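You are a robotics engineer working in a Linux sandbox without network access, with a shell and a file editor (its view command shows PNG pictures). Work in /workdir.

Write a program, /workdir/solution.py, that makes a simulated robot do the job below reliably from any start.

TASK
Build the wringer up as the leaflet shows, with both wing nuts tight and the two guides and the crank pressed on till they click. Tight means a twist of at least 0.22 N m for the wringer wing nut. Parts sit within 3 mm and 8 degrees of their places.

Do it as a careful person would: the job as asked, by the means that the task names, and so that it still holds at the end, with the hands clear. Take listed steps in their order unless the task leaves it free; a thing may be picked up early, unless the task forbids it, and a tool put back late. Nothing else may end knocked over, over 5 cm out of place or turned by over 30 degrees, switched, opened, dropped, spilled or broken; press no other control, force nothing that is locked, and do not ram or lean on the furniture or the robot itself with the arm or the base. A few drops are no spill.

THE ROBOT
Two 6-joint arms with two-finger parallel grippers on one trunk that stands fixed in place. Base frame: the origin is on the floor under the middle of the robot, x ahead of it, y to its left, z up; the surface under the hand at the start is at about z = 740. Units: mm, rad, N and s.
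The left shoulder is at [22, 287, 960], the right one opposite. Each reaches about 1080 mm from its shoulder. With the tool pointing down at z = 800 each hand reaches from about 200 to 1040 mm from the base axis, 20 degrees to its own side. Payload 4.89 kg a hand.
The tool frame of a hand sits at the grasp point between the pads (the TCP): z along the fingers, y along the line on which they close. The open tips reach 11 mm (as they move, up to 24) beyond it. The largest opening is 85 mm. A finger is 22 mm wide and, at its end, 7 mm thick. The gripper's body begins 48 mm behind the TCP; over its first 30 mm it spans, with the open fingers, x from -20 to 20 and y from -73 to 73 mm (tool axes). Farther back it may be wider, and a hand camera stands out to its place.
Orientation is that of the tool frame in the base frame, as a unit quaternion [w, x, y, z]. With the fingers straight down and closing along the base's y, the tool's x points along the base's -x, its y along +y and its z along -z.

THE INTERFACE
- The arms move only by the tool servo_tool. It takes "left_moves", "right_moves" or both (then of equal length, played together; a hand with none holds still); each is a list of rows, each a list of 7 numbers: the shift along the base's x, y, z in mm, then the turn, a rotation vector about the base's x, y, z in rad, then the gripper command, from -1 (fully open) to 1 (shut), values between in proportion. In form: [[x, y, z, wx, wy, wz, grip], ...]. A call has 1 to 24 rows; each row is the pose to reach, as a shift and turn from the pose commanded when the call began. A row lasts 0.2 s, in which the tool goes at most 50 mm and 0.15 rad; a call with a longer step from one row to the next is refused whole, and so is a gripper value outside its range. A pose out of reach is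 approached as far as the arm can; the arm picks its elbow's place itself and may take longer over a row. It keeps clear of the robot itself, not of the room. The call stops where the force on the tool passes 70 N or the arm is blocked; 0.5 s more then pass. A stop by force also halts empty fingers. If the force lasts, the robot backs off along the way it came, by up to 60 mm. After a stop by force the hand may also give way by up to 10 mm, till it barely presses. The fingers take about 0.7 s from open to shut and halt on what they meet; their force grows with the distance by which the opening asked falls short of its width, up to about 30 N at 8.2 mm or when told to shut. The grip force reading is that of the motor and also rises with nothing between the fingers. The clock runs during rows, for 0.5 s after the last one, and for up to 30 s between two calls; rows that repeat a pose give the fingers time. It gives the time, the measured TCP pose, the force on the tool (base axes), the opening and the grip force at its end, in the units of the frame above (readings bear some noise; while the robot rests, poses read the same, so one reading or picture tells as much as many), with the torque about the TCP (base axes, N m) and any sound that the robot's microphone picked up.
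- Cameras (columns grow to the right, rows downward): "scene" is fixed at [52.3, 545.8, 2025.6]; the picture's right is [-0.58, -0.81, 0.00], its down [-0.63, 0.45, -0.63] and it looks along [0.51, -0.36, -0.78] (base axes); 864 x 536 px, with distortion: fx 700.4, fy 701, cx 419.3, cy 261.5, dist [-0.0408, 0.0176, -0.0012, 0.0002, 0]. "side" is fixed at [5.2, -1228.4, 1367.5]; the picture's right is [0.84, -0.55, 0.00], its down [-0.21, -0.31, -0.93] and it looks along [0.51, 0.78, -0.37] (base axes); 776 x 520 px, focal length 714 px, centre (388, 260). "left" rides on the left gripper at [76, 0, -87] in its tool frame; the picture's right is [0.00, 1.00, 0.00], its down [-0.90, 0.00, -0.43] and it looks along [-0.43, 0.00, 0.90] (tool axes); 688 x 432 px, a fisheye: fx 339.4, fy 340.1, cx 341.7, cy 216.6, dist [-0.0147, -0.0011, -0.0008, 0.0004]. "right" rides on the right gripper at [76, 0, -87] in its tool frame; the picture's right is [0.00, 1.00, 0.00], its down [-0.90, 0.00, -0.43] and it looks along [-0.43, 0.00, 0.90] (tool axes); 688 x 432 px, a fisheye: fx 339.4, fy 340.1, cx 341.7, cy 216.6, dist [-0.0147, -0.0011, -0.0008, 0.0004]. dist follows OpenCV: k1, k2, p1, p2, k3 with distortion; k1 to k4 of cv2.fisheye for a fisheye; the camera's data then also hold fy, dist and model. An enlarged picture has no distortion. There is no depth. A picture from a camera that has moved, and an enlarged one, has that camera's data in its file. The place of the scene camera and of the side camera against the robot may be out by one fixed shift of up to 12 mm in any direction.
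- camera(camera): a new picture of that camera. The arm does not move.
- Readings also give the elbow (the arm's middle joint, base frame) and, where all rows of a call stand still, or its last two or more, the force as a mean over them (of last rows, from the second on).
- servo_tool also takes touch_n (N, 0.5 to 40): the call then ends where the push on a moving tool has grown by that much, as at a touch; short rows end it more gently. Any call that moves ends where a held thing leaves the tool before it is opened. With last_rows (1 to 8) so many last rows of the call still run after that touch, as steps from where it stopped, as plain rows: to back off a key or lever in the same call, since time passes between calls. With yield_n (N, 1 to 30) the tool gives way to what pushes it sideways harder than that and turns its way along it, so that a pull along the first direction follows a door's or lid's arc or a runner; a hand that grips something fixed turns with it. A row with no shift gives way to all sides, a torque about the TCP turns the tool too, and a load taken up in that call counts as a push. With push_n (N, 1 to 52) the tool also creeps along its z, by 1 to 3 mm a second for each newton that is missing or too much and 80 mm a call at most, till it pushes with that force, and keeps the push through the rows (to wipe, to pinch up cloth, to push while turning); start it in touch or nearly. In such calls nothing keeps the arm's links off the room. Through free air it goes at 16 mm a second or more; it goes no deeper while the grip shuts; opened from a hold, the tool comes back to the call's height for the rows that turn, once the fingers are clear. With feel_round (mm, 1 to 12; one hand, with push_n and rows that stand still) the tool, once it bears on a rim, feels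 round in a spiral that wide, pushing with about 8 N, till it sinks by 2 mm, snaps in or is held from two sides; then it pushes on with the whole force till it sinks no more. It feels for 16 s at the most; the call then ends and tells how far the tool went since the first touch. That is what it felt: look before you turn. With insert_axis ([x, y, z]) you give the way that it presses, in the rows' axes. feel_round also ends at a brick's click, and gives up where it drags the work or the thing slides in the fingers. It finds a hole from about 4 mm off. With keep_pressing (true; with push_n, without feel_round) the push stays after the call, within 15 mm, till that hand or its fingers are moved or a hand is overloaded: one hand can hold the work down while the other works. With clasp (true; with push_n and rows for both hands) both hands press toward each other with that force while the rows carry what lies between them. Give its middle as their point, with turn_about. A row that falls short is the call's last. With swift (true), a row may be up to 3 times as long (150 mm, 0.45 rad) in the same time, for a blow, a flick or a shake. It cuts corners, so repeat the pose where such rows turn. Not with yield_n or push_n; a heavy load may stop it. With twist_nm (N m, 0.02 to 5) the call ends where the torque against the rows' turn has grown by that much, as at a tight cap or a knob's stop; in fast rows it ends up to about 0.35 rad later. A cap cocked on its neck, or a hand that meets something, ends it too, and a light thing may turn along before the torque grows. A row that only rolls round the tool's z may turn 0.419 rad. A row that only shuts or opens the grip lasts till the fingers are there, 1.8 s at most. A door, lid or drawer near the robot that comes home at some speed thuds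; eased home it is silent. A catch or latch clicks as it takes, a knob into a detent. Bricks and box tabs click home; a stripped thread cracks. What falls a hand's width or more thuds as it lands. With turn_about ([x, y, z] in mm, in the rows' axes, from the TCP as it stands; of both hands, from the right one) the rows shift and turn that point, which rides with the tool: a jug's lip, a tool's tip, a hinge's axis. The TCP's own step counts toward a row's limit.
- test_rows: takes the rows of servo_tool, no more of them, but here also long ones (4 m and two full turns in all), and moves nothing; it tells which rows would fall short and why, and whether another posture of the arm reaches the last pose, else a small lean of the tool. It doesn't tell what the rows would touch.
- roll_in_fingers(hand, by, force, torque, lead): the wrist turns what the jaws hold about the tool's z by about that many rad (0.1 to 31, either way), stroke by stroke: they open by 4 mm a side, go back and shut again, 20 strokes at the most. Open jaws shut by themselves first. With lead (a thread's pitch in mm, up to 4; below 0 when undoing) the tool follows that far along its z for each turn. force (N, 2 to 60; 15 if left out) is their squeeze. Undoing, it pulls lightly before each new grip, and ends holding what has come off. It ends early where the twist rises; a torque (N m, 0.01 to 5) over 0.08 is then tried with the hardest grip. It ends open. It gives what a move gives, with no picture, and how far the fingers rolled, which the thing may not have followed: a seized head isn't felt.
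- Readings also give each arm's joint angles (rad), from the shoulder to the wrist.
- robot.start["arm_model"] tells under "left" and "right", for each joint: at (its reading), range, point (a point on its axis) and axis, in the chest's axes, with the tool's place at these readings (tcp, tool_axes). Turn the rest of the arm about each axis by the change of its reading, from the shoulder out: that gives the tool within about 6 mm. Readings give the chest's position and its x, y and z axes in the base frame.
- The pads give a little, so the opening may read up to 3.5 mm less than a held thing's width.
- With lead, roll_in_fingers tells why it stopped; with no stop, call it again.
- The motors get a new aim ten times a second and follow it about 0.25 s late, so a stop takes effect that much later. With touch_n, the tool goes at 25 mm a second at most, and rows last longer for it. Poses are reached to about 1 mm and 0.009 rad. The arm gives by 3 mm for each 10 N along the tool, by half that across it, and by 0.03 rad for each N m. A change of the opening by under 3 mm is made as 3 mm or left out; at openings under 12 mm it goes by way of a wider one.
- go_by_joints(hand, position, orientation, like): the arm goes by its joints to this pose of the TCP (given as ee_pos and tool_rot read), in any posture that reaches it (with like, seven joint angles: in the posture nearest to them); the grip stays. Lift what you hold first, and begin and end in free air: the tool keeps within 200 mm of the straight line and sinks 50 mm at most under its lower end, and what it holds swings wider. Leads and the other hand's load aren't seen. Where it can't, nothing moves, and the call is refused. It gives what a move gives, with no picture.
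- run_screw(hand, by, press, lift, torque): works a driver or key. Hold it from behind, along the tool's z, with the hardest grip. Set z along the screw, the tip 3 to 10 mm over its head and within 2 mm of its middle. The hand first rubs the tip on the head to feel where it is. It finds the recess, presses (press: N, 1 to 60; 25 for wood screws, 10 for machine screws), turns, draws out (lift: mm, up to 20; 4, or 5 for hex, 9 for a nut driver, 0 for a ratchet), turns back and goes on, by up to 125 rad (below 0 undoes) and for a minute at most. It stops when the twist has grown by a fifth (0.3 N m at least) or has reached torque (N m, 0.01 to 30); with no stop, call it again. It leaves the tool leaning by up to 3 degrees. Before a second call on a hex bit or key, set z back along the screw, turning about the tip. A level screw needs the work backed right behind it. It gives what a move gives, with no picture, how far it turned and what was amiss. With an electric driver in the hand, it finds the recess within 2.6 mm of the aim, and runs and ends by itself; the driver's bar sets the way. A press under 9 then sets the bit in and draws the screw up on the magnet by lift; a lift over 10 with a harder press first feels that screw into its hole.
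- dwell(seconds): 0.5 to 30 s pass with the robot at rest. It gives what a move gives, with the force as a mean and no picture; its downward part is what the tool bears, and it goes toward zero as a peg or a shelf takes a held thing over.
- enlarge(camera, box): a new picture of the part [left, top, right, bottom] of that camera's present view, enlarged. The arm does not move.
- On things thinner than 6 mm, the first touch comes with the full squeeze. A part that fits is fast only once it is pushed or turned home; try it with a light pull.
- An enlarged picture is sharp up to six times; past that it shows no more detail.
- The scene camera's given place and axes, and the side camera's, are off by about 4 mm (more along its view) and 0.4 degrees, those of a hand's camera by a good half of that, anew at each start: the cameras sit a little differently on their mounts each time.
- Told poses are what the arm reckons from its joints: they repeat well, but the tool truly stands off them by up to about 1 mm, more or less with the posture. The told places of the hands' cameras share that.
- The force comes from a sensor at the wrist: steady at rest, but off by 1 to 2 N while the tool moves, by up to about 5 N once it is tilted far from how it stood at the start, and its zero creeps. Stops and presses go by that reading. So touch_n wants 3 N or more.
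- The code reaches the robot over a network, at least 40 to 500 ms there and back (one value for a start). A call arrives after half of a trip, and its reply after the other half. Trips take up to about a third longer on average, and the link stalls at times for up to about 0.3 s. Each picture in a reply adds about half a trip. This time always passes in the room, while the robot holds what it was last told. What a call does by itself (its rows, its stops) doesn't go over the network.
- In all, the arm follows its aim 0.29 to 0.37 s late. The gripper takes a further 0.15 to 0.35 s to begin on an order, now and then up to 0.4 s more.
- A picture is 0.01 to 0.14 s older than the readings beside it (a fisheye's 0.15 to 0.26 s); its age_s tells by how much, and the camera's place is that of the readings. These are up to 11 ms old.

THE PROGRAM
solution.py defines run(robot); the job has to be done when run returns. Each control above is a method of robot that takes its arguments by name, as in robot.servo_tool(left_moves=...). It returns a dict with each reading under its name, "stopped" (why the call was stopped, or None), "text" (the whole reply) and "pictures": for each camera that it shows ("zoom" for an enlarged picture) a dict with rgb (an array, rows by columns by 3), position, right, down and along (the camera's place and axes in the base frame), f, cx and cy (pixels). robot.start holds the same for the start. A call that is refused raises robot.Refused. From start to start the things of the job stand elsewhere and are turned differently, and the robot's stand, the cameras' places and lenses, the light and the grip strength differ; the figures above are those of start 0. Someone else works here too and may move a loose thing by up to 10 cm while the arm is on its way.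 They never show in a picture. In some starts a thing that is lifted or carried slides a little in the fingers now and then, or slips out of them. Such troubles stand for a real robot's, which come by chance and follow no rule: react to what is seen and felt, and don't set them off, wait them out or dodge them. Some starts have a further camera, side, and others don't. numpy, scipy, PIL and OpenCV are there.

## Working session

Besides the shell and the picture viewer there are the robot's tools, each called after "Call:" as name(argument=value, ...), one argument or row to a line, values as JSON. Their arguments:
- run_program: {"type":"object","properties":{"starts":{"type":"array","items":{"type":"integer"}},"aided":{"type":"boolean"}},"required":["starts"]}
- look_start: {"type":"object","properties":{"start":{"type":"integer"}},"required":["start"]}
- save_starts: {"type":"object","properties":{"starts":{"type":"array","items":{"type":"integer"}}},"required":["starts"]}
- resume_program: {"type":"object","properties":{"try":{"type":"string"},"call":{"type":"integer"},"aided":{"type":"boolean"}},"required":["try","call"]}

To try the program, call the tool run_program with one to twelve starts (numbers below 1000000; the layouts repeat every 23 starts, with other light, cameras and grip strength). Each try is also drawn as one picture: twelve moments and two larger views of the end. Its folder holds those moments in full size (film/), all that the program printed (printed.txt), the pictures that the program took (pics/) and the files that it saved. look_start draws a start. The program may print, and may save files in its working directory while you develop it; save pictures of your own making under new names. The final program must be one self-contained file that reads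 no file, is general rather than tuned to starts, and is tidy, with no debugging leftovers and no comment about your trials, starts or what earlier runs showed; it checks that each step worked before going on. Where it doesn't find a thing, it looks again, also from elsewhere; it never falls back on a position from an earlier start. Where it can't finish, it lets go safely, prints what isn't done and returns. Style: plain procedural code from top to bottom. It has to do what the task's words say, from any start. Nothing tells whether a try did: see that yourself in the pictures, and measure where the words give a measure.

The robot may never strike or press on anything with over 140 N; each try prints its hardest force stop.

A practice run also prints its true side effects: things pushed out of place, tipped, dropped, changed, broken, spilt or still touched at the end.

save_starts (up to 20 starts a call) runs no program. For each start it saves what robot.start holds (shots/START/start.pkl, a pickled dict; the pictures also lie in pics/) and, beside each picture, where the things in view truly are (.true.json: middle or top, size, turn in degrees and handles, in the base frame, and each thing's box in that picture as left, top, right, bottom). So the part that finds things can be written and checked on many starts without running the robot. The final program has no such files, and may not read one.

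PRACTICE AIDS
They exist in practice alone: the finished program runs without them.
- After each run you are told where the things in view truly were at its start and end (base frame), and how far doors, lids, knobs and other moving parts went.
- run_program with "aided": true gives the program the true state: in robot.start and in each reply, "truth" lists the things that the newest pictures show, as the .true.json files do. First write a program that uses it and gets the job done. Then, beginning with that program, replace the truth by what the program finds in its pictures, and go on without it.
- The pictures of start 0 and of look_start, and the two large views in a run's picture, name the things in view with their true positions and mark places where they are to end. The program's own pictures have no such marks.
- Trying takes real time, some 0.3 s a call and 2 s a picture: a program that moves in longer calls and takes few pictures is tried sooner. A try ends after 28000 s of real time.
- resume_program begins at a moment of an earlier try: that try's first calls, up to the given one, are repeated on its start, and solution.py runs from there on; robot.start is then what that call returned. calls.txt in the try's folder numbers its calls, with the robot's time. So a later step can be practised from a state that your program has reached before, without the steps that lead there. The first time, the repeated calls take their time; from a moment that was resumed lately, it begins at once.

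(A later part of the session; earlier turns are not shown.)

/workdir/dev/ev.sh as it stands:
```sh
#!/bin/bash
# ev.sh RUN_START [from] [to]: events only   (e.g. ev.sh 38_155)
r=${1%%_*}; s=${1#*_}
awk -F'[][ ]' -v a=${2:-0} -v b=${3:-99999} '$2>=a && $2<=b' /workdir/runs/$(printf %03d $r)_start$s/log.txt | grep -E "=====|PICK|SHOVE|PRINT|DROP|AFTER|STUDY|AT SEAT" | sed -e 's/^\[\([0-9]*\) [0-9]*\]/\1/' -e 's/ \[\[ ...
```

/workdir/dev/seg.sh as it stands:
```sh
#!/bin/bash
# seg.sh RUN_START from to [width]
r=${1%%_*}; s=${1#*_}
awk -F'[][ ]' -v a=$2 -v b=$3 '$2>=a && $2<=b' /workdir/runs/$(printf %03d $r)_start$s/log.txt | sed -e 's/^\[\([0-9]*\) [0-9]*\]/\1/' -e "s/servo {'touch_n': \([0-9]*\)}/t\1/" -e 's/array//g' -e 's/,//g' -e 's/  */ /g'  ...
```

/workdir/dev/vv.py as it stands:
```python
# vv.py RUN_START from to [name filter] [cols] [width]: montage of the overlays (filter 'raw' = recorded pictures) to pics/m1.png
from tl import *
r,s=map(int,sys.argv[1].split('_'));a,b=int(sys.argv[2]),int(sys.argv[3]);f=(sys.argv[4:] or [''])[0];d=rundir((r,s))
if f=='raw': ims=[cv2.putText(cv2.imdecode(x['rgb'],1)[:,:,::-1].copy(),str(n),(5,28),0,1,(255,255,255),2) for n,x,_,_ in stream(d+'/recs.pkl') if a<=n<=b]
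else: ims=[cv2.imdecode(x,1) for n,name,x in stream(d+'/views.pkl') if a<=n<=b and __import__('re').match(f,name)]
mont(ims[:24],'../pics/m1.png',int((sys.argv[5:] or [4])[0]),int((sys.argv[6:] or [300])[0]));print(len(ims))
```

```bash
cd /workdir/dev; ./ev.sh 43_200 0 262 | cut -c1-220 | tail -22; cat e18.py; cat harness.py | head -120
```

```text
146 DROP wing nut [825 -387] h 87 v [-43 -112 -5]
147 the wing nut slipped out of the fingers
152 STUDY wing nut [827 -330 748]
159 AFTER ['wing nut'] still [] [(['wing', 'nut'], [661, -230, 748], -75, 90), (['wing', 'nut'], [826, -331, 747], 121, 90)]
159 PICK trough [687 -94 752] right 0.5 last
171 DROP trough [705 -102] h 45 v [10 -3 125]
172 the trough slipped out of the fingers
178 STUDY trough [703 -99 752]
184 AFTER ['trough'] still [] [(['drip', 'trough'], [702, -101, 759], 148, 4)]
184 PICK trough [703 -101 759] left 6.3 
193 the fingers met something on the way to the trough
193 STUDY trough [703 -100 758]
202 PICK trough [671 -149 752] right 0.4 last
223 ===== 1 axle block
223 PICK axle block [778 -357 768] right 3.7 last
230 the axle block lies otherwise than planned for
230 PICK axle block [771 -354 768] right 3.7 last
240 DROP axle block [841 -31] h 245 v [45 5 0]
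241 the axle block slipped out of the fingers
246 STUDY axle block [1071 -95 756]
252 AFTER ['axle block'] still [] [(['axle', 'block'], [862, -529, 768], -1, 0), (['axle', 'block'], [1071, -97, 756], -180, 90)]
252 PICK axle block [863 -529 768] right 3.7 last
# own drops anywhere along the carries; a failed job is skipped with those that need it
NEEDS={3:[1,2],4:[3],5:[4],6:[4],7:[5],8:[6],10:[9],11:[9],13:[12],14:[12],15:[3]}
H.failed=set();_work=work_at
def work_at(job):
    if H.n>H.job_end: raise DeadEnd('out of calls')
    try: _work(job)
    except DeadEnd: H.job_end=min(H.job_end,H.n+60);raise
_do=do
def do(job):
    k=[j is job for j in world.jobs].index(True)
    if not k: H.rng=np.random.default_rng(int(time.time()*1000)%10**9)
    if H.failed&set(NEEDS.get(k,())) or k not in ONLY: H.failed.add(k);return True
    H.drop=DROP_P;H.left=DROP_MAX;H.job_end=H.n+450
    if not _do(job): H.failed.add(k);print('FAILED',k,job.kind)
    return True
H.end=time.time()+11000;H.floor=set();_search=search
def search(*a):
    job=next((j for j in world.jobs if j.kind in H.floor and not j.done and H.job is j),None)
    if job and not loose(job.kind): H.job_end=0;raise DeadEnd('on the floor')
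    m=missing();_search(*a)
    for k in missing() if world.surveyed else ():
        if any(v[0][2]<700 and all(w in n for w in k.split()) for (n,_),v in H.seen.items()): log('PRINT FLOOR',k);H.floor.add(k);COUNTS[k]-=1
_do2=do
def do(job): H.job=job;return _do2(job)
# ================= development harness
import sys,pickle,json,time,traceback,base64,zlib
np.set_printoptions(precision=2,suppress=True,linewidth=220)
H=Record(n=0,t=0,truth={},log=None,k=0,end=time.time()+9000,drop=0,count=None,tested=None,lost=None,rng=np.random.default_rng(1))
def log(*a):
    H.log.write(f'[{H.n} {H.t:.0f}] '+' '.join(str(x) for x in a)+'\n');H.log.flush()
class Spy:
    def __init__(s,r): s.r=r;s.start=r.start;s.Refused=r.Refused
    def __getattr__(s,name):
        def f(**k):
            if time.time()>H.end: raise TimeoutError()
            for a in getattr(world,'arms',()):
                rows=k.get(a.name+'_moves')
                if rows and a.load and H.count is not None and len(k)==1:
                    if H.count<len(rows):
                        j=min(H.count,17);H.count=None;rows[:]=(rows+[list(rows[-1]) for _ in range(4)])[:j+4];rows+=[list(rows[-1]) for _ in range(3)]
                        for row in rows[j:j+3]: row[6]=1-(a.opening+12)/42.5
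                        C=apply(nudged(a.aim,np.array(rows[j+1][:6]))@a.load.grip,SHAPES[a.load.kind].corners)
                        log('DROP',a.load.kind,((C.min(0)+C.max(0))/2)[:2].round(),'h',round(C[:,2].min()-740),'v',(5*np.subtract(rows[j+2],rows[j+1])[:3]).round());H.left-=1;H.drop*=H.left>0
                    else: H.count-=len(rows)
            r=getattr(s.r,name)(**k);H.n+=1;H.t=r.get('time_s',H.t)
            if 'truth' in r and name!='servo_tool': H.truth=r['truth'];getattr(H,'seen',{}).update({(t['name'],tuple(np.round(np.divide(t['centre'],15)))):([int(c) for c in t['centre']],int(t['yaw']),int(t['tilt'])) for t in H.truth})
            extra=[l for l in r['text'].split('\n') if not l.startswith(('left_','right_','time_s','chest','truth')) and l.strip() and 'joints allow' not in l and 'hardest press' not in l and 'stops so far' not in l and name not in('enlarge','camera')]
            o={a:b for a,b in k.items() if not a.endswith('moves') and a not in('box','camera')}
            if extra or o:
                h='left' if 'left_moves' in k or k.get('hand')=='left' else 'right'
                log('  ',name[:5],o,r.get(h+'_ee_pos'),'F',r.get(h+'_ft_force'),'M',r.get(h+'_ft_torque'),'w',r.get(h+'_opening'),' | '.join(extra).replace("the force on the tool changed by as much as was asked; the commanded pose now lies on the row's line, as far along as the tool got",'TOUCH')[:300])
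            return r
        return f
def mm(v): return np.round(v*np.array([1,1,1,57.3,57.3,57.3]),2)
def draw(pic,items,others,name):
    im=pic.rgb[:,:,::-1].copy()
    for it in items:
        P,uv,n,c=outline(pic,it.kind,inv(pic.eye)@it.pose,[o for o in others if o is not it]+hand_things(pic.tool,pic.opening))
        if len(P)<3: continue
        o,w=find_edges(pic,uv,n,c,np.full(len(P),4.))
        for a,b in zip(uv,w): cv2.circle(im,(int(a[0]*8),int(a[1]*8)),10,(255,255,0) if b>.2 else (0,0,255),-1,cv2.LINE_AA,3)
    cv2.putText(im,f'{H.n} {name}',(5,28),0,.9,(255,255,255),2)
    with open('views.pkl','ab') as o: pickle.dump((H.n,name,cv2.imencode('.jpg',cv2.resize(im,None,fx=.55,fy=.55,interpolation=3),[1,75])[1]),o)
def wrap(name):
    def deco(g):
        f=globals()[name];globals()[name]=lambda *a,**k:g(f,*a,**k)
    return deco
def true_err(it):
    c=[np.array(t['centre']) for t in H.truth if it.kind.split()[-1] in t['name'] and it.kind.split()[0] in t['name']]
    return (middle(it)-min(c,key=lambda p:norm(p-middle(it)))).round(1) if c else None
@wrap('picture')
def _(f,arm,shot):
    p=f(arm,shot);p.rgb=shot['rgb'];H.pic=p
    if getattr(world,'surveyed',0) and (missing() or sys._getframe(3).f_code.co_name in('study','in_seat','measure')):
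        a=Record(**{**vars(arm),'load':None});its=[Record(**{**vars(t),'views':[]}) for t in world.things]
        with open('recs.pkl','ab') as o: pickle.dump((H.n,dict(shot,rgb=cv2.imencode('.jpg',shot['rgb'],[1,93])[1]),a,its),o)
    return p
@wrap('refine')
def _(f,*a,**k):
    r=f(*a,**k);H.agree=round(r[1],2);return r
@wrap('recognise')
def _(f,pic,kinds,*a):
    s,it=f(pic,kinds,*a);log('recognise',kinds,round(s,2),it and (it.kind,middle(it).round(),true_err(it),it.pose[2,:3]),'LEAN'*bool(it and it.views))
    if world.surveyed and s>.44: draw(pic,[it],world.things,f'r {it.kind} {s:.2f}')
    return s,it
@wrap('locate')
def _(f,pics,kind,c,reach,*a):
    t=time.process_time();s,it=f(pics,kind,c,reach,*a);log('locate',kind,len(pics),round(reach),round(s,2),it and (middle(it).round(),true_err(it),it.pose[2,:3]),'FREE'*bool(it and it.views),'cpu',round(time.process_time()-t))
    if s>.55 and reach<240:
        for k,p in enumerate(pics[:3]): draw(p,[it],world.things,f's{k}{kind[0]} {kind} {s:.2f}')
    return s,it
@wrap('study')
def _(f,it):
    log('STUDY',it.kind,middle(it).round());f(it)
@wrap('note_seated')
def _(f,arm,job,T):
    if sys._getframe(2).f_code.co_name=='take_stock': log('AT SEAT',job.kind,(inv(job.seat)@T)[:3,3])
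    f(arm,job,T)
@wrap('in_seat')
def _(f,arm,job):
    n=H.n;r=f(arm,job);log('seat',job.kind,r,H.n-n,H.agree,np.round(colour_match(H.pic,thing(job.kind,job.seat),besides(job.part)),2),'true',true_err(thing(job.kind,job.seat)));return r
@wrap('calibrate')
def _(f,*a):
    r=f(*a);log('cal',mm(between(np.eye(4),r[0])),r[1][:3,3],round(r[2],2),world.table.ravel());return r
@wrap('look_around')
def _(f,arm,*a):
    m=missing();r=f(arm,*a)
    if m or missing(): log('missing',missing())
    return r
@wrap('measure')
def _(f,arm,it,*a):
    T=it.pose
    try: f(arm,it,*a)
    finally: log('measure',it.kind,H.agree,np.round(colour_match(H.pic,it,besides(it)),2),mm(between(T,it.pose)),'true',true_err(it));draw(H.pic,[it],world.things,'m '+it.kind)
@wrap('measure_load')
def _(f,arm,*a):
    T=arm.load.grip@shift(*SHAPES[arm.load.kind].middle)
    H.agree=0
    try: L=arm.load.look;f(arm,*a);H.agree=round(2*float(L@arm.load.look)**2-1,2)
    finally:
        if arm.load: it=carried(arm);log('load',it.kind,H.agree,np.round(colour_match(H.pic,it,world.things),2),mm(between(T,arm.load.grip@shift(*SHAPES[it.kind].middle))),'w',arm.opening,'F',arm.force,'true',true_err(it));draw(H.pic,[it],world.things,'l '+it.kind)
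@wrap('sight_frame')
def _(f,arm):
    E=f(arm);F=E@world.frame.pose;p=arm.tool[:3,3];log('frame',H.agree,(apply(F@inv(arm.frame),p)-p).round(2),mm(between(arm.frame,F))[3:]);draw(H.pic,[thing('frame',F)],besides(world.frame)+([carried(arm)] if arm.load else []),'f');return E
@wrap('pick')
def _(f,it,s):
    if s.rough: log('PICK ROUGH',it.kind,middle(it).round(),s.arm.name,round(s.cost,1),round(s.opening),posture(s.arm,it.pose@s.grasp)[3:].round());return f(it,s)
    log('PICK',it.kind,middle(it).round(),s.arm.name,round(s.cost,1),'last'*bool(s.last),[posture(s.arm,T)[3:].round().tolist() for T in (it.pose@s.grasp,s.goal@s.hold.tool)]);f(it,s)
@wrap('shove')
def _(f,it,s):
    log('SHOVE',it.kind,middle(it).round(),s.arm.name,round(s.cost,1),s.stroke.round(),s.opening);f(it,s)
@wrap('set_jaws')
def _(f,arm,w):
    r=f(arm,w)
    if w==0: log('shut',arm.opening)
    return r
@wrap('let_go')
def _(f,arm,*a):
    it=f(arm,*a);M=inv(arm.frame)@it.pose;log('let go',it.kind,M[:3,3],'tilt',np.degrees(M[:2,2]).round(1));return it
@wrap('take_over')
def _(f,arm,it,s):
    f(arm,it,s);it=carried(arm);M=shift(*SHAPES[it.kind].middle);log('take',H.agree,mm(between(inv(s.hold.tool)@M,arm.load.grip@M)),'w',arm.opening,'true',true_err(it));draw(H.pic,[it],world.things,'t '+it.kind)
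@wrap('route')
def _(f,arm,goal):
```

```bash
cd /workdir/dev; ./ev.sh 43_201 540 640 | cut -c1-200 | head -24; echo; ./ev.sh 43_207 600 680 | cut -c1-200 | head -16; grep -h "DROP yoke" -A40 ../runs/043_start*/log.txt | grep -E "DROP yoke|AFTER" | cut -c1-170
```

```text
541 AFTER ['yoke', 'wing nut'] still [] [(['top', 'yoke'], [731, -92, 753], -104, 177), (['wing', 'nut'], [940, -477, 748], 116, 90), (['wing', 'nut'], [862, -521, 748], 107, 90)]
541 PICK yoke [730 -92 753] right 4.4 
552 DROP yoke [743 -179] h 239 v [6 -40 92]
553 the yoke slipped out of the fingers
561 STUDY yoke [738 -170 827]
568 AFTER ['yoke'] still [] [(['top', 'yoke'], [741, -172, 824], -146, 143)]
568 PICK yoke [740 -171 825] right 4.6 
588 PICK yoke [769 -363 746] right 0.1 last

609 DROP yoke [713 -81] h 132 v [-31 -4 -141]
610 the yoke slipped out of the fingers
615 STUDY yoke [693 -69 746]
621 AFTER ['yoke'] still [] [(['top', 'yoke'], [692, -69, 746], -106, 180)]
621 PICK yoke [693 -69 746] right 0.1 last
[355 844] DROP yoke [846.   1.] h 257 v [   5. -140.   -5.]
[389 931] AFTER ['yoke'] still [] [(['top', 'yoke'], [831, 10, 861], -39, 65)]
[403 967] DROP yoke [838.  35.] h 76 v [ 9. 25. 21.]
[416 993] AFTER ['yoke'] still [] [(['top', 'yoke'], [932, 15, 746], -40, 0)]
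[518 1271] DROP yoke [ 850. -100.] h 245 v [ -0.  -0. -48.]
[541 1335] AFTER ['yoke', 'wing nut'] still [] [(['top', 'yoke'], [731, -92, 753], -104, 177), (['wing', 'nut'], [940, -477, 748], 116, 90), (['wing', 'nut'], [862, -521,
[552 1360] DROP yoke [ 743. -179.] h 239 v [  6. -40.  92.]
[568 1402] AFTER ['yoke'] still [] [(['top', 'yoke'], [741, -172, 824], -146, 143)]
[222 502] DROP yoke [853.  51.] h 257 v [ -1. -16.  -0.]
[288 679] AFTER ['yoke'] still ['yoke'] [(['top', 'yoke'], [844, -31, 825], -97, 123)]
[609 1658] DROP yoke [713. -81.] h 132 v [ -31.   -4. -141.]
[621 1686] AFTER ['yoke'] still [] [(['top', 'yoke'], [692, -69, 746], -106, 180)]
[425 972] DROP yoke [842.   3.] h 245 v [ 41. -18.   0.]
[484 1142] AFTER ['yoke'] still [] [(['top', 'yoke'], [851, 15, 882], 90, 90)]
[517 1230] DROP yoke [671.   8.] h 20 v [-62.  -9.  -0.]
[532 1264] AFTER ['yoke'] still [] [(['top', 'yoke'], [696, 12, 746], 87, 0)]
[583 1375] AFTER ['wing nut'] still [] [(['wing', 'nut'], [938, -344, 748], -109, 90), (['wing', 'nut'], [687, -98, 747], 136, 90)]
[888 2150] DROP yoke [709. 299.] h 57 v [ -0. -53.   1.]
[901 2185] AFTER ['yoke'] still [] [(['top', 'yoke'], [702, 316, 752], -165, 0)]
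[912 2208] DROP yoke [700. 316.] h 57 v [  5. -44.  -0.]
[925 2240] AFTER ['yoke'] still [] [(['top', 'yoke'], [702, 316, 752], -165, 0)]
```

```bash
cd /workdir/dev; ./ev.sh 43_204 480 580 | cut -c1-190 | head -30; echo; ./ev.sh 43_203 400 520 | cut -c1-190 | head -22; echo;  ./ev.sh 43_206 935 1040 | cut -c1-190 | head -14
```

```text
490 DROP guide [770 -345] h 21 v [-0 0 0]
491 the guide slipped out of the fingers
497 STUDY guide [766 -329 756]
504 AFTER ['guide'] still [] [(['cloth', 'guide'], [766, -332, 756], 69, 0), (['cloth', 'guide'], [933, -420, 751], -116, 94)]
504 no wing nut can be got at
511 STUDY wing nut [789 -199 764]
518 AFTER ['wing nut'] still [] [(['wing', 'nut'], [792, -200, 759], 6, 90), (['wing', 'nut'], [827, 19, 965], -155, 0)]
518 SHOVE wing nut [792 -199 760] right 7.4 [-73 -42 0] 85
534 STUDY wing nut [790 -198 762]
541 AFTER ['wing nut'] still [] [(['wing', 'nut'], [792, -200, 759], 6, 90), (['wing', 'nut'], [827, 19, 965], -155, 0)]
541 SHOVE wing nut [792 -199 760] right 8.0 [-73 -42 0] 85
557 STUDY wing nut [789 -198 764]
564 AFTER ['wing nut'] still [] [(['wing', 'nut'], [792, -200, 759], 6, 90), (['wing', 'nut'], [827, 19, 965], -155, 0)]
564 SHOVE wing nut [792 -199 759] right 12.7 [-73 -42 0] 85
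573 out of calls
573 out of calls
573 FAILED 11 wing nut
573 ===== 12 feed board
580 STUDY wing nut [789 -198 764]

404 DROP cream roller [841 -111] h 232 v [44 -9 -62]
405 the cream roller slipped out of the fingers
423 STUDY cream roller [788 -130 821]
432 AFTER ['cream roller'] still [] [(['driven', 'roller'], [786, -130, 824], 137, 57)]
432 PICK cream roller [786 -130 824] right 6.0 last
439 the fingers met something on the way to the cream roller
439 STUDY cream roller [786 -130 824]
447 PICK cream roller [786 -129 824] right 3.6 last
468 the cream roller does not lie in the fingers as it should
474 PICK cream roller [786 -129 824] right 4.4 last
493 the cream roller does not lie in the fingers as it should
499 PICK cream roller [786 -129 824] right 4.1 last
519 the cream roller does not lie in the fingers as it should

942 PICK guide [689 -334 751] right 4.7 
952 DROP guide [704 -324] h 20 v [7 1 3]
953 the guide slipped out of the fingers
1001 AFTER ['guide'] still ['guide'] [(['cloth', 'guide'], [828, -255, 11], 49, 94), (['cloth', 'guide'], [770, -440, 756], 21, 0)]
1001 FLOOR guide
1001 PICK guide [771 -441 756] right 0.4 last
1040 ===== 14 guide
1040 on the floor
1040 out of calls
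1040 out of calls
1040 FAILED 14 guide
1040 ===== 15 crank
1040 PICK crank [899 -351 754] right 8.2 
```

```bash
cd /workdir/dev; ./seg.sh 43_204 518 534 190 | head -14; echo; ./seg.sh 43_203 447 474 190 | head -24; python3 vv.py 43_203 447 470 "" 4 330 >/dev/null; cp ../pics/m1.png ../pics/a1.png;  python3 vv.py 43_204 511 530 "" 4 330 > /dev/null
```

```text
518 locate wing nut 3 51 0.87 (([792. -199. 760.]) ([-0.1 1.3 0.8]) ([0.32 -0.95 -0.02])) FREE cpu 2
518 AFTER ['wing nut'] still [] [(['wing' 'nut'] [792 -200 759] 6 90) (['wing' 'nut'] [827 19 965] -155 0)]
518 SHOVE wing nut [792. -199. 760.] right 7.4 [-73. -42. 0.] 85
522 measure wing nut 0.78 [0.96 1.] [-0.02 -0.04 -0.1 0.78 -0.15 0.04] true [-0.1 1.2 0.8]
523 t5 [767.8 -202.4 773.7] F [0.5 -1.8 0.3] M [0.23 0.04 0.05] w 85.2 
524 measure wing nut 0.77 [0.98 1.] [0.08 -0.08 -0.55 0.5 -1.68 0.27] true [-0.1 1.1 0.3]
525 t5 [767.6 -202.7 768.3] F [1.1 -1.9 0.1] M [0.21 0.11 0.01] w 85.2 
526 t6 [766.8 -203.0 768.1] F [1.1 -1.3 0.1] M [0.18 0.01 0.05] w 85.2 stopped in row 3 (right hand): TOUCH
531 recognise ['wing nut'] -0.15 ('wing nut' ([792. -200. 748.]) ([0.5 -0. -11.2]) ([-0.33 0.95 0.])) 
531 missing ['wing nut']
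534 recognise ['wing nut'] -0.14 ('wing nut' ([797. -192. 748.]) ([4.8 8.2 -11.2]) ([-0.33 0.95 -0.])) 
534 missing ['wing nut']
534 locate wing nut 2 250 0.84 (([790. -198. 762.]) ([-2.1 2. 3.4]) ([-0.61 0.46 0.64])) FREE cpu 1
534 STUDY wing nut [790. -198. 762.]

447 locate cream roller 3 179 0.9 (([786. -129. 824.]) ([0.2 0.1 -0.2]) ([0.25 0.8 0.54])) FREE cpu 4
447 PICK cream roller [786. -129. 824.] right 3.6 last [[12.0 -31.0 109.0] [0.0 -0.0 77.0]]
452 measure cream roller 0.87 [1. 0.84] [-0.33 0.07 0.18 -0.04 -0.06 -0.04] true [-0.2 0.2 -0.]
453 t5 [774.3 -115.4 830.7] F [-0.7 -0.1 0.9] M [0.05 0.02 0.04] w 50.4 
454 measure cream roller 0.89 [0.9 0.72] [-0.38 0.19 -0.02 -0.03 -0.03 -0.01] true [-0.6 0.4 -0.]
455 t5 [774.6 -115.4 826.6] F [-0.6 -0.1 0.8] M [0.04 0.02 0.04] w 50.4 
456 shut 39.6
457 take 0.88 [-0.37 0.01 -0.16 0.01 -0. -0.03] w 39.6 true [-0.6 0.3 -0.]
461 load cream roller 0.62 [0.88 0.54] [0. 0. 0. 0. 0. 0.] w 39.6 F [-0.7 -0.1 -5.2] true [-0.3 0.4 0.9]
462 frame 0.77 [0.06 0.11 -0.04] [0. -0. 0.]
464 t6 [850.5 -99.8 890.4] F [-1.2 -0.5 -5.7] M [0.01 -0.13 0.0] w 39.6 stopped in row 1 (right hand): TOUCH
467 t6 [850.8 -99.6 885.7] F [-0.9 -0.6 -4.7] M [0.07 -0.08 0.01] w 39.6 stopped in row 1 (right hand): TOUCH
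468 load cream roller 0 [0.88 0.52] [0. 0. 0. 0. 0. 0.] w 39.6 F [-0.9 -0.6 -4.7] true [-0.2 0.3 1.1]
468 PRINT the cream roller does not lie in the fingers as it should
471 t3 [774.6 -114.4 827.1] F [-0.6 1.5 -4.1] M [-0.06 0.0 0.1] w 40.0 stopped in row 19 (right hand): TOUCH
472 let go cream roller [-71.72 -19.02 77.27] tilt [29.5 -38.1]
474 measure cream roller 0.9 [0.99 0.82] [0.19 -0.06 0. 0.03 -0.04 -0.08] true [-0.4 0.3 1.]
474 PICK cream roller [786. -129. 824.] right 4.4 last [[12.0 -31.0 109.0] [0.0 -0.0 77.0]]
```

View /workdir/pics/a1.png

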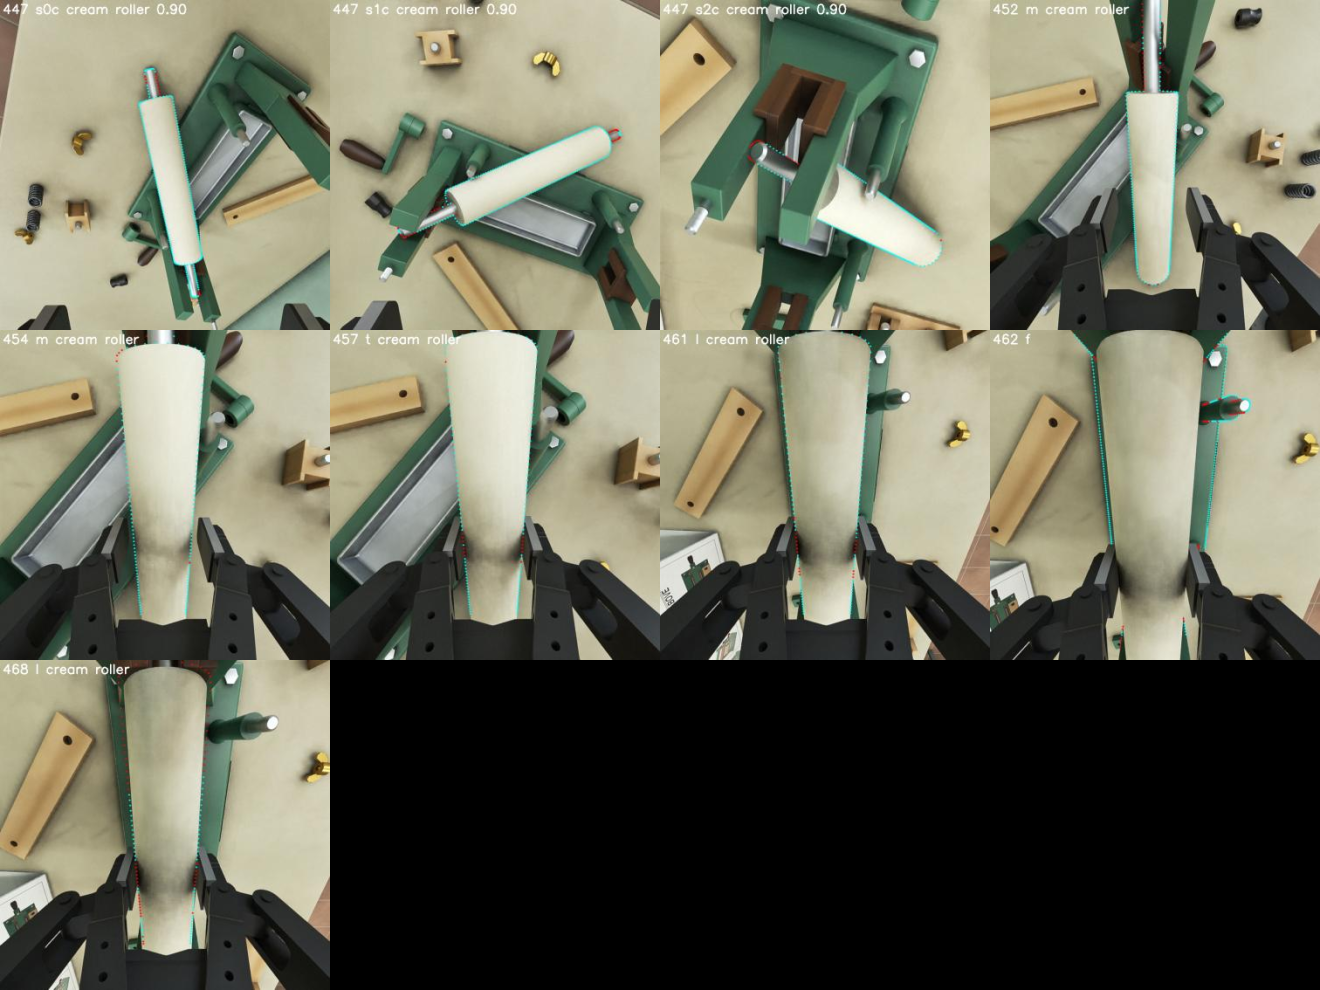

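View /workdir/pics/m1.png

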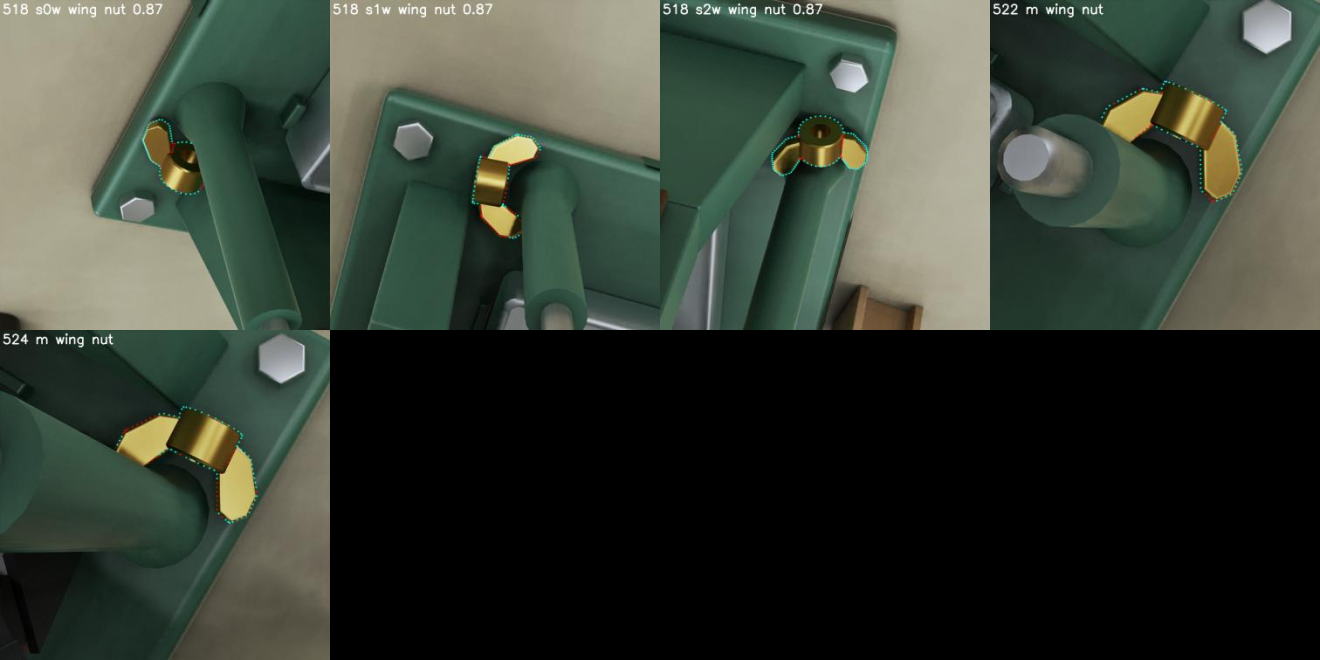

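```bash
cd /workdir/dev; ./seg.sh 43_203 476 800 150 | grep -E "t6|t8|t11|t14|load|take|let go|PRINT|frame " | head -44; ls ../runs/043_start203/film
```

```text
482 take 0.86 [0.32 0.11 0.61 -0.11 0.01 0.27] w 39.6 true [-0.4 -0.2 1.]
486 load cream roller 0.62 [0.9 0.54] [0. 0. 0. 0. 0. 0.] w 39.6 F [-1. 0.1 -5.2] true [0.1 0.2 1.6]
487 frame 0.77 [-0.24 0.01 -0.04] [-0. -0. 0.]
489 t6 [850.2 -99.2 892.2] F [-0.2 0.2 -6.0] M [0.0 -0.03 -0.01] w 39.6 stopped in row 1 (right hand): TOUCH
492 t6 [849.8 -99.1 875.5] F [-0.5 -0.2 -2.9] M [0.26 -0.07 -0.03] w 39.6 stopped in row 1 (right hand): TOUCH
493 load cream roller 0 [0.88 0.49] [0. 0. 0. 0. 0. 0.] w 39.6 F [-0.5 -0.2 -2.9] true [-0.2 0.3 2.]
493 PRINT the cream roller does not lie in the fingers as it should
497 let go cream roller [-71.31 -19.39 76.89] tilt [29.2 -38.4]
508 take 0.91 [0.02 0. 0.15 0.01 -0. 0.02] w 39.6 true None
512 load cream roller 0.64 [0.9 0.6] [0. 0. 0. 0. 0. 0.] w 39.6 F [-0.9 0.3 -5.1] true None
513 frame 0.81 [-0.05 0.06 -0.04] [0. -0. 0.03]
515 t6 [850.0 -99.2 892.2] F [-0.8 0.2 -5.9] M [0.0 -0.13 -0.04] w 39.6 stopped in row 1 (right hand): TOUCH
518 t6 [850.4 -99.9 887.1] F [-0.9 0.3 -5.6] M [-0.04 -0.12 -0.05] w 39.6 stopped in row 1 (right hand): TOUCH
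519 load cream roller 0 [0.9 0.51] [0. 0. 0. 0. 0. 0.] w 39.6 F [-0.9 0.3 -5.6] true [-0.5 -0.3 1.2]
519 PRINT the cream roller does not lie in the fingers as it should
523 let go cream roller [-70.9 -19.91 76.67] tilt [29.2 -37.9]
529 PRINT the fingers met something on the way to the cream roller
544 PRINT the fingers met something on the way to the cream roller
559 PRINT the fingers met something on the way to the cream roller
575 PRINT the fingers met something on the way to the cream roller
590 PRINT the fingers met something on the way to the cream roller
610 take 0.91 [0.27 -0.03 -0.03 0.01 -0. 0.03] w 39.6 true [-0.5 0.1 0.3]
613 load cream roller 0.62 [0.9 0.6] [0. 0. 0. 0. 0. 0.] w 39.6 F [-0.9 -0.3 -5.5] true [-0. 0.3 0.6]
614 frame 0.8 [0.12 0.07 -0.04] [-0. -0. 0.03]
616 t6 [850.2 -99.4 893.4] F [-0.9 -0.5 -6.1] M [0.06 -0.13 -0.02] w 39.6 stopped in row 1 (right hand): TOUCH
619 t6 [850.5 -100.0 888.6] F [-1.1 -0.5 -6.0] M [0.07 -0.15 -0.01] w 39.6 stopped in row 1 (right hand): TOUCH
620 load cream roller 0.15 [0.9 0.51] [0. 0. 0. 0. 0. 0.] w 39.6 F [-1.1 -0.5 -6.] true [-0.5 -0.1 0.8]
621 t8 [850.4 -100.3 874.1] F [-1.3 -1.0 -2.7] M [0.39 -0.13 -0.07] w 39.6 stopped in row 2 (right hand): TOUCH
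624 t8 [850.0 -100.1 874.0] F [-0.4 -0.9 -2.5] M [0.15 -0.12 -0.01] w 39.6 stopped in row 1 (right hand): TOUCH
625 load cream roller 0 [0.9 0.49] [0. 0. 0. 0. 0. 0.] w 39.6 F [-0.4 -0.9 -2.5] true [-0.1 -0.3 2.3]
625 PRINT the cream roller does not lie in the fingers as it should
629 let go cream roller [-68.71 -7.13 72.75] tilt [28.9 -40.2]
639 take 0.86 [-0.28 -0.08 -0.04 0.07 -0.01 0.34] w 39.6 true [0.7 -0.3 0.3]
642 load cream roller 0.57 [0.83 0.7] [0. 0. 0. 0. 0. 0.] w 40.0 F [-1.2 0.2 -6.1] true [0.3 0. 0.4]
643 frame 0.76 [0.02 -0.07 -0.04] [-0. -0. 0.06]
645 t6 [850.6 -102.0 893.0] F [-1.5 0.2 -5.8] M [0.01 -0.21 -0.07] w 39.6 stopped in row 1 (right hand): TOUCH
648 t6 [850.7 -102.4 885.3] F [-1.6 0.3 -6.1] M [-0.04 -0.18 -0.09] w 39.6 stopped in row 1 (right hand): TOUCH
649 load cream roller 0 [0.82 0.62] [0. 0. 0. 0. 0. 0.] w 39.6 F [-1.6 0.3 -6.1] true [-0.3 -0.6 1.9]
649 PRINT the cream roller does not lie in the fingers as it should
652 let go cream roller [-68.21 -6.77 72.83] tilt [28.4 -40.5]
662 take 0.79 [-0.15 -0.1 0.23 -0. -0.01 0.19] w 39.6 true [-0.1 -0.6 0.3]
665 load cream roller 0.66 [0.79 0.75] [0. 0. 0. 0. 0. 0.] w 39.6 F [-1.6 0.7 -6.3] true [-0.6 0.3 -0.5]
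666 frame 0.68 [-0.14 0.28 -0.04] [-0. -0. 0.05]
668 t6 [850.5 -104.2 894.5] F [-1.5 0.0 -7.1] M [0.05 -0.19 -0.1] w 39.6 stopped in row 1 (right hand): TOUCH
00_0s.png
01_90s.png
02_186s.png
03_302s.png
04_606s.png
05_930s.png
06_1338s.png
07_1858s.png
08_2593s.png
09_3106s.png
10_3644s.png
11_4067s.png
```

```bash
cd /workdir/dev; ./ev.sh 43_203 0 404 | grep -E "axle|=====" | cut -c1-190 | tail -22; ./seg.sh 43_203 0 404 150 | grep -E "seat axle|let go axle"; grep -n "RESULT\|TRUTH" ../runs/043_start203/log.txt | cut -c1-600 | tail -3
```

```text
56 STUDY axle block [1009 -244 768]
78 STUDY axle block [702 -402 768]
91 ===== 0 trough
196 ===== 1 axle block
196 PICK axle block [702 -401 768] right 4.9 last
207 DROP axle block [724 -162] h 70 v [-4 47 -0]
208 the axle block slipped out of the fingers
213 STUDY axle block [749 -217 768]
219 AFTER ['axle block'] still [] [(['axle', 'block'], [1008, -246, 768], -95, 0), (['axle', 'block'], [754, -218, 769], 60, 77)]
219 PICK ROUGH axle block [755 -218 769] left 5.0 51 [17 1 3]
240 PICK axle block [667 -37 761] right 8.9 
263 PICK axle block [831 105 769] left 3.8 last
273 the axle block is not clearly seen where it was
273 STUDY axle block [830 106 768]
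281 PICK axle block [926 125 769] left 3.7 last
300 ===== 2 axle block
300 PICK axle block [1008 -246 769] right 4.3 last
320 ===== 3 cream roller
238 let go axle block [-155.83 49.25 22.38] tilt [-49.6 28.7]
261 let go axle block [-19.96 204.68 -1.83] tilt [0.1 0.1]
298 let go axle block [-0.19 119.26 96.89] tilt [-0.1 0.2]
300 seat axle block True 1 0.71 [0.15 0.33] true [0.3 0.6 0.6]
318 let go axle block [0.33 -119.4 89.62] tilt [-0.1 -0.1]
320 seat axle block True 1 0.79 [0.13 0.42] true [0.3 0.6 -0.5]
```

```bash
cd /workdir/dev; ./ev.sh 43_203 320 432 | cut -c1-200; cat vv.py | head -20; python3 vv.py 43_203 405 470 raw 5 264 | tail -2
```

```text
320 ===== 3 cream roller
320 PICK cream roller [659 218 766] right 1.0 last
331 DROP cream roller [736 -101] h 157 v [46 -10 125]
332 the cream roller slipped out of the fingers
338 STUDY cream roller [731 -96 760]
344 AFTER ['cream roller'] still [] [(['driven', 'roller'], [730, -96, 760], 180, 90)]
344 PICK cream roller [731 -96 760] right 1.1 last
364 the cream roller does not lie in the fingers as it should
370 PICK cream roller [731 -94 760] right 1.1 last
388 the cream roller does not lie in the fingers as it should
394 PICK cream roller [730 -89 760] right 1.2 last
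404 DROP cream roller [841 -111] h 232 v [44 -9 -62]
405 the cream roller slipped out of the fingers
423 STUDY cream roller [788 -130 821]
432 AFTER ['cream roller'] still [] [(['driven', 'roller'], [786, -130, 824], 137, 57)]
432 PICK cream roller [786 -130 824] right 6.0 last
# vv.py RUN_START from to [name filter] [cols] [width]: montage of the overlays (filter 'raw' = recorded pictures) to pics/m1.png
from tl import *
r,s=map(int,sys.argv[1].split('_'));a,b=int(sys.argv[2]),int(sys.argv[3]);f=(sys.argv[4:] or [''])[0];d=rundir((r,s))
if f=='raw': ims=[cv2.putText(cv2.imdecode(x['rgb'],1)[:,:,::-1].copy(),str(n),(5,28),0,1,(255,255,255),2) for n,x,_,_ in stream(d+'/recs.pkl') if a<=n<=b]
else: ims=[cv2.imdecode(x,1) for n,name,x in stream(d+'/views.pkl') if a<=n<=b and __import__('re').match(f,name)]
mont(ims[:24],'../pics/m1.png',int((sys.argv[5:] or [4])[0]),int((sys.argv[6:] or [300])[0]));print(len(ims))
19
```

View /workdir/pics/m1.png

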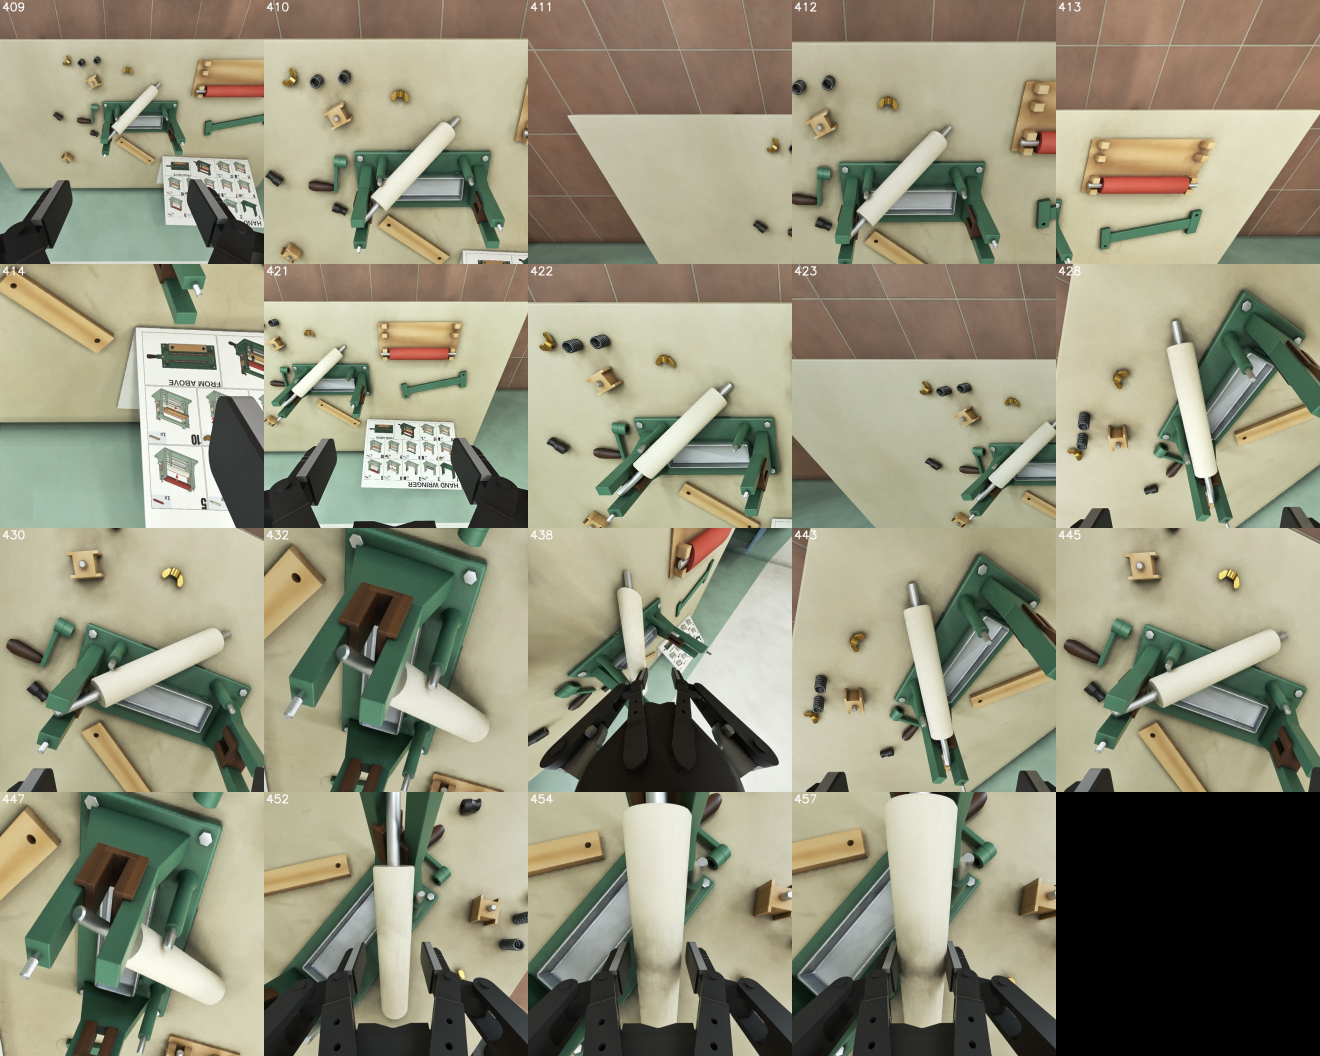

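```bash
cd /workdir/dev; ./seg.sh 43_203 344 392 170 | grep -vE "recogn|missing" | head -30; ./seg.sh 43_203 281 320 170 | grep -E "take|load|t6|t8|t11|let go"
```

```text
344 locate cream roller 3 179 0.89 (([731. -96. 760.]) ([0.8 -0. 0.]) ([0. 1. -0.])) cpu 4
344 AFTER ['cream roller'] still [] [(['driven' 'roller'] [730 -96 760] 180 90)]
344 PICK cream roller [731. -96. 760.] right 1.1 last [[0.0 0.0 73.0] [0.0 -0.0 77.0]]
349 measure cream roller 0.69 [0.99 0.8] [-0.39 -0.18 0. 0. -0. 0.02] true [0.4 -0.2 0.]
350 t5 [730.3 -82.5 775.5] F [-0.5 -0.1 0.0] M [0.01 -0.06 0.0] w 50.4 
351 measure cream roller 0.78 [0.91 0.66] [-0.16 0.25 0. 0. -0. 0.] true [0.3 0.1 0.]
352 t5 [730.6 -82.4 771.7] F [-0.5 -0.1 0.4] M [0.0 -0.05 0.0] w 50.4 
353 shut 39.6
354 take 0.75 [0.04 0.09 -0.02 0. -0. 0.1] w 39.6 true [0.5 0.1 0.]
357 load cream roller 0.61 [0.9 0.55] [0. 0. 0. 0. 0. 0.] w 39.6 F [-0.2 0. -4.9] true [0.7 0.3 0.9]
358 frame 0.79 [0.42 0.21 -0.04] [-0. -0. 0.01]
360 t6 [850.7 -99.3 892.5] F [-1.1 -0.3 -4.9] M [0.03 -0.11 -0.03] w 39.6 stopped in row 1 (right hand): TOUCH
363 t6 [850.7 -99.6 886.8] F [-1.0 -0.2 -4.9] M [0.03 -0.12 -0.02] w 39.6 stopped in row 1 (right hand): TOUCH
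364 load cream roller 0 [0.88 0.52] [0. 0. 0. 0. 0. 0.] w 39.6 F [-1. -0.2 -4.9] true [-0.3 -0.1 2.]
364 PRINT the cream roller does not lie in the fingers as it should
366 t3 [730.4 -82.7 783.4] F [-0.7 0.0 -5.0] M [0.03 -0.11 -0.02] w 39.6 stopped in row 15 (right hand): TOUCH
367 t5 [730.7 -82.6 782.8] F [-0.5 0.3 -4.1] M [-0.13 -0.14 0.02] w 39.6 stopped in row 3 (right hand): TOUCH
368 let go cream roller [-119.71 17.06 31.25] tilt [-0.3 -57.3]
370 measure cream roller 0.67 [0.99 0.8] [0.51 2.19 0. 0. 0. -0.44] true [-0.3 0.3 0.]
370 PICK cream roller [731. -94. 760.] right 1.1 last [[0.0 0.0 73.0] [0.0 -0.0 77.0]]
373 measure cream roller 0.66 [0.99 0.8] [-0.11 0.07 0. 0. -0. 0.02] true [-0.4 0.3 0.]
374 t5 [731.1 -80.3 775.1] F [-0.8 0.0 0.0] M [0.0 -0.12 0.0] w 50.0 
375 measure cream roller 0.3 [0.91 0.65] [0.09 -0.04 0. 0. -0. -0.] true [-0.3 0.3 0.]
376 t5 [731.0 -80.2 771.3] F [-0.6 0.0 0.6] M [0.01 -0.07 0.0] w 50.0 
377 shut 39.6
378 take 0.72 [-0.13 -0. -0.6 0.01 -0. -0.15] w 39.6 true [-0.5 0.4 0.]
381 load cream roller 0.61 [0.88 0.54] [0. 0. 0. 0. 0. 0.] w 39.6 F [-0.9 -0.2 -4.6] true [-0.2 -0.3 -0.2]
382 frame 0.78 [-0. -0.14 -0.04] [0. -0. 0.]
384 t6 [850.1 -100.1 891.8] F [-0.8 0.2 -5.2] M [-0.01 -0.11 -0.01] w 39.6 stopped in row 1 (right hand): TOUCH
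387 t6 [850.3 -99.8 873.9] F [-0.2 -0.2 -2.9] M [0.29 -0.02 -0.03] w 39.6 stopped in row 2 (right hand): TOUCH
291 take 0.71 [0.29 0.15 -0.23 -0.16 0. -0.79] w 31.6 true [0.5 0.9 -0.5]
294 load axle block 0.88 [1. 1.] [0. 0. 0. 0. 0. 0.] w 31.6 F [-0.2 -0.6 -0.6] true [0.1 0.6 0.7]
297 t6 [858.7 20.2 907.0] F [0.1 -0.1 -0.3] M [0.03 -0.01 0.01] w 31.6 
298 let go axle block [-0.19 119.26 96.89] tilt [-0.1 0.2]
311 take 0.81 [-0.17 0.06 0.2 -0.04 -0. -0.15] w 31.6 true [0.6 -0.1 -0.5]
314 load axle block 0.9 [1. 1.] [0. 0. 0. 0. 0. 0.] w 31.6 F [-0.6 -0.3 0.3] true [0.2 -0.2 0.3]
317 t6 [857.3 -219.5 900.5] F [-1.4 -0.5 1.0] M [0.07 -0.1 0.03] w 31.6 
318 let go axle block [0.33 -119.4 89.62] tilt [-0.1 -0.1]
```

```bash
cd /workdir/dev; python3 vv.py 43_203 219 300 "" 6 220 | tail -1; ./seg.sh 43_203 236 292 170 | grep -E "recogn|locate|measure|PICK|PRINT" | cut -c1-150
```

```text
23
240 measure axle block 0.63 [1. 0.96] [-2.58 -1.97 -0. -0. 0. 0.66] true [0.3 0.7 0.3]
240 PICK axle block [667. -37. 761.] right 8.9 [[32.0 -54.0 127.0] [19.0 -23.0 -48.0]]
248 measure axle block 0.63 [1. 0.96] [0.64 -0.67 0. -0. 0. 0.34] true [0.8 -0.1 0.3]
250 measure axle block 0.59 [1. 0.95] [0.74 -0.86 0. 0. 0. 0.] true [1.5 -0.9 0.3]
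263 measure axle block 0.83 [1. 0.99] [1.1 -0.17 0. 0. -0. -0.1] true None
263 PICK axle block [831. 105. 769.] left 3.8 last [[10.0 -1.0 -7.0] [10.0 3.0 19.0]]
271 measure axle block 0.71 [1. 0.92] [-0.64 1.12 -0. 0. -0. 0.01] true None
273 recognise ['axle block'] 0 None 
273 measure axle block 0.0 [1. 0.] [0. 0. 0. 0. 0. 0.] true [-94.5 -18. 0.5]
273 PRINT the axle block is not clearly seen where it was
281 locate axle block 3 69 0.86 (([926. 125. 769.]) ([0.8 1.4 0.5]) ([-0. 0. 1.])) cpu 4
281 PICK axle block [926. 125. 769.] left 3.7 last [[10.0 -1.0 -5.0] [10.0 3.0 19.0]]
286 measure axle block 0.66 [1. 0.88] [-0.37 -0.25 -0. -0. -0. -0.05] true [0.4 1.2 0.5]
288 measure axle block 0.71 [1. 0.93] [-0.1 0.02 -0. 0. -0. -0.06] true [0.3 1.2 0.5]
```

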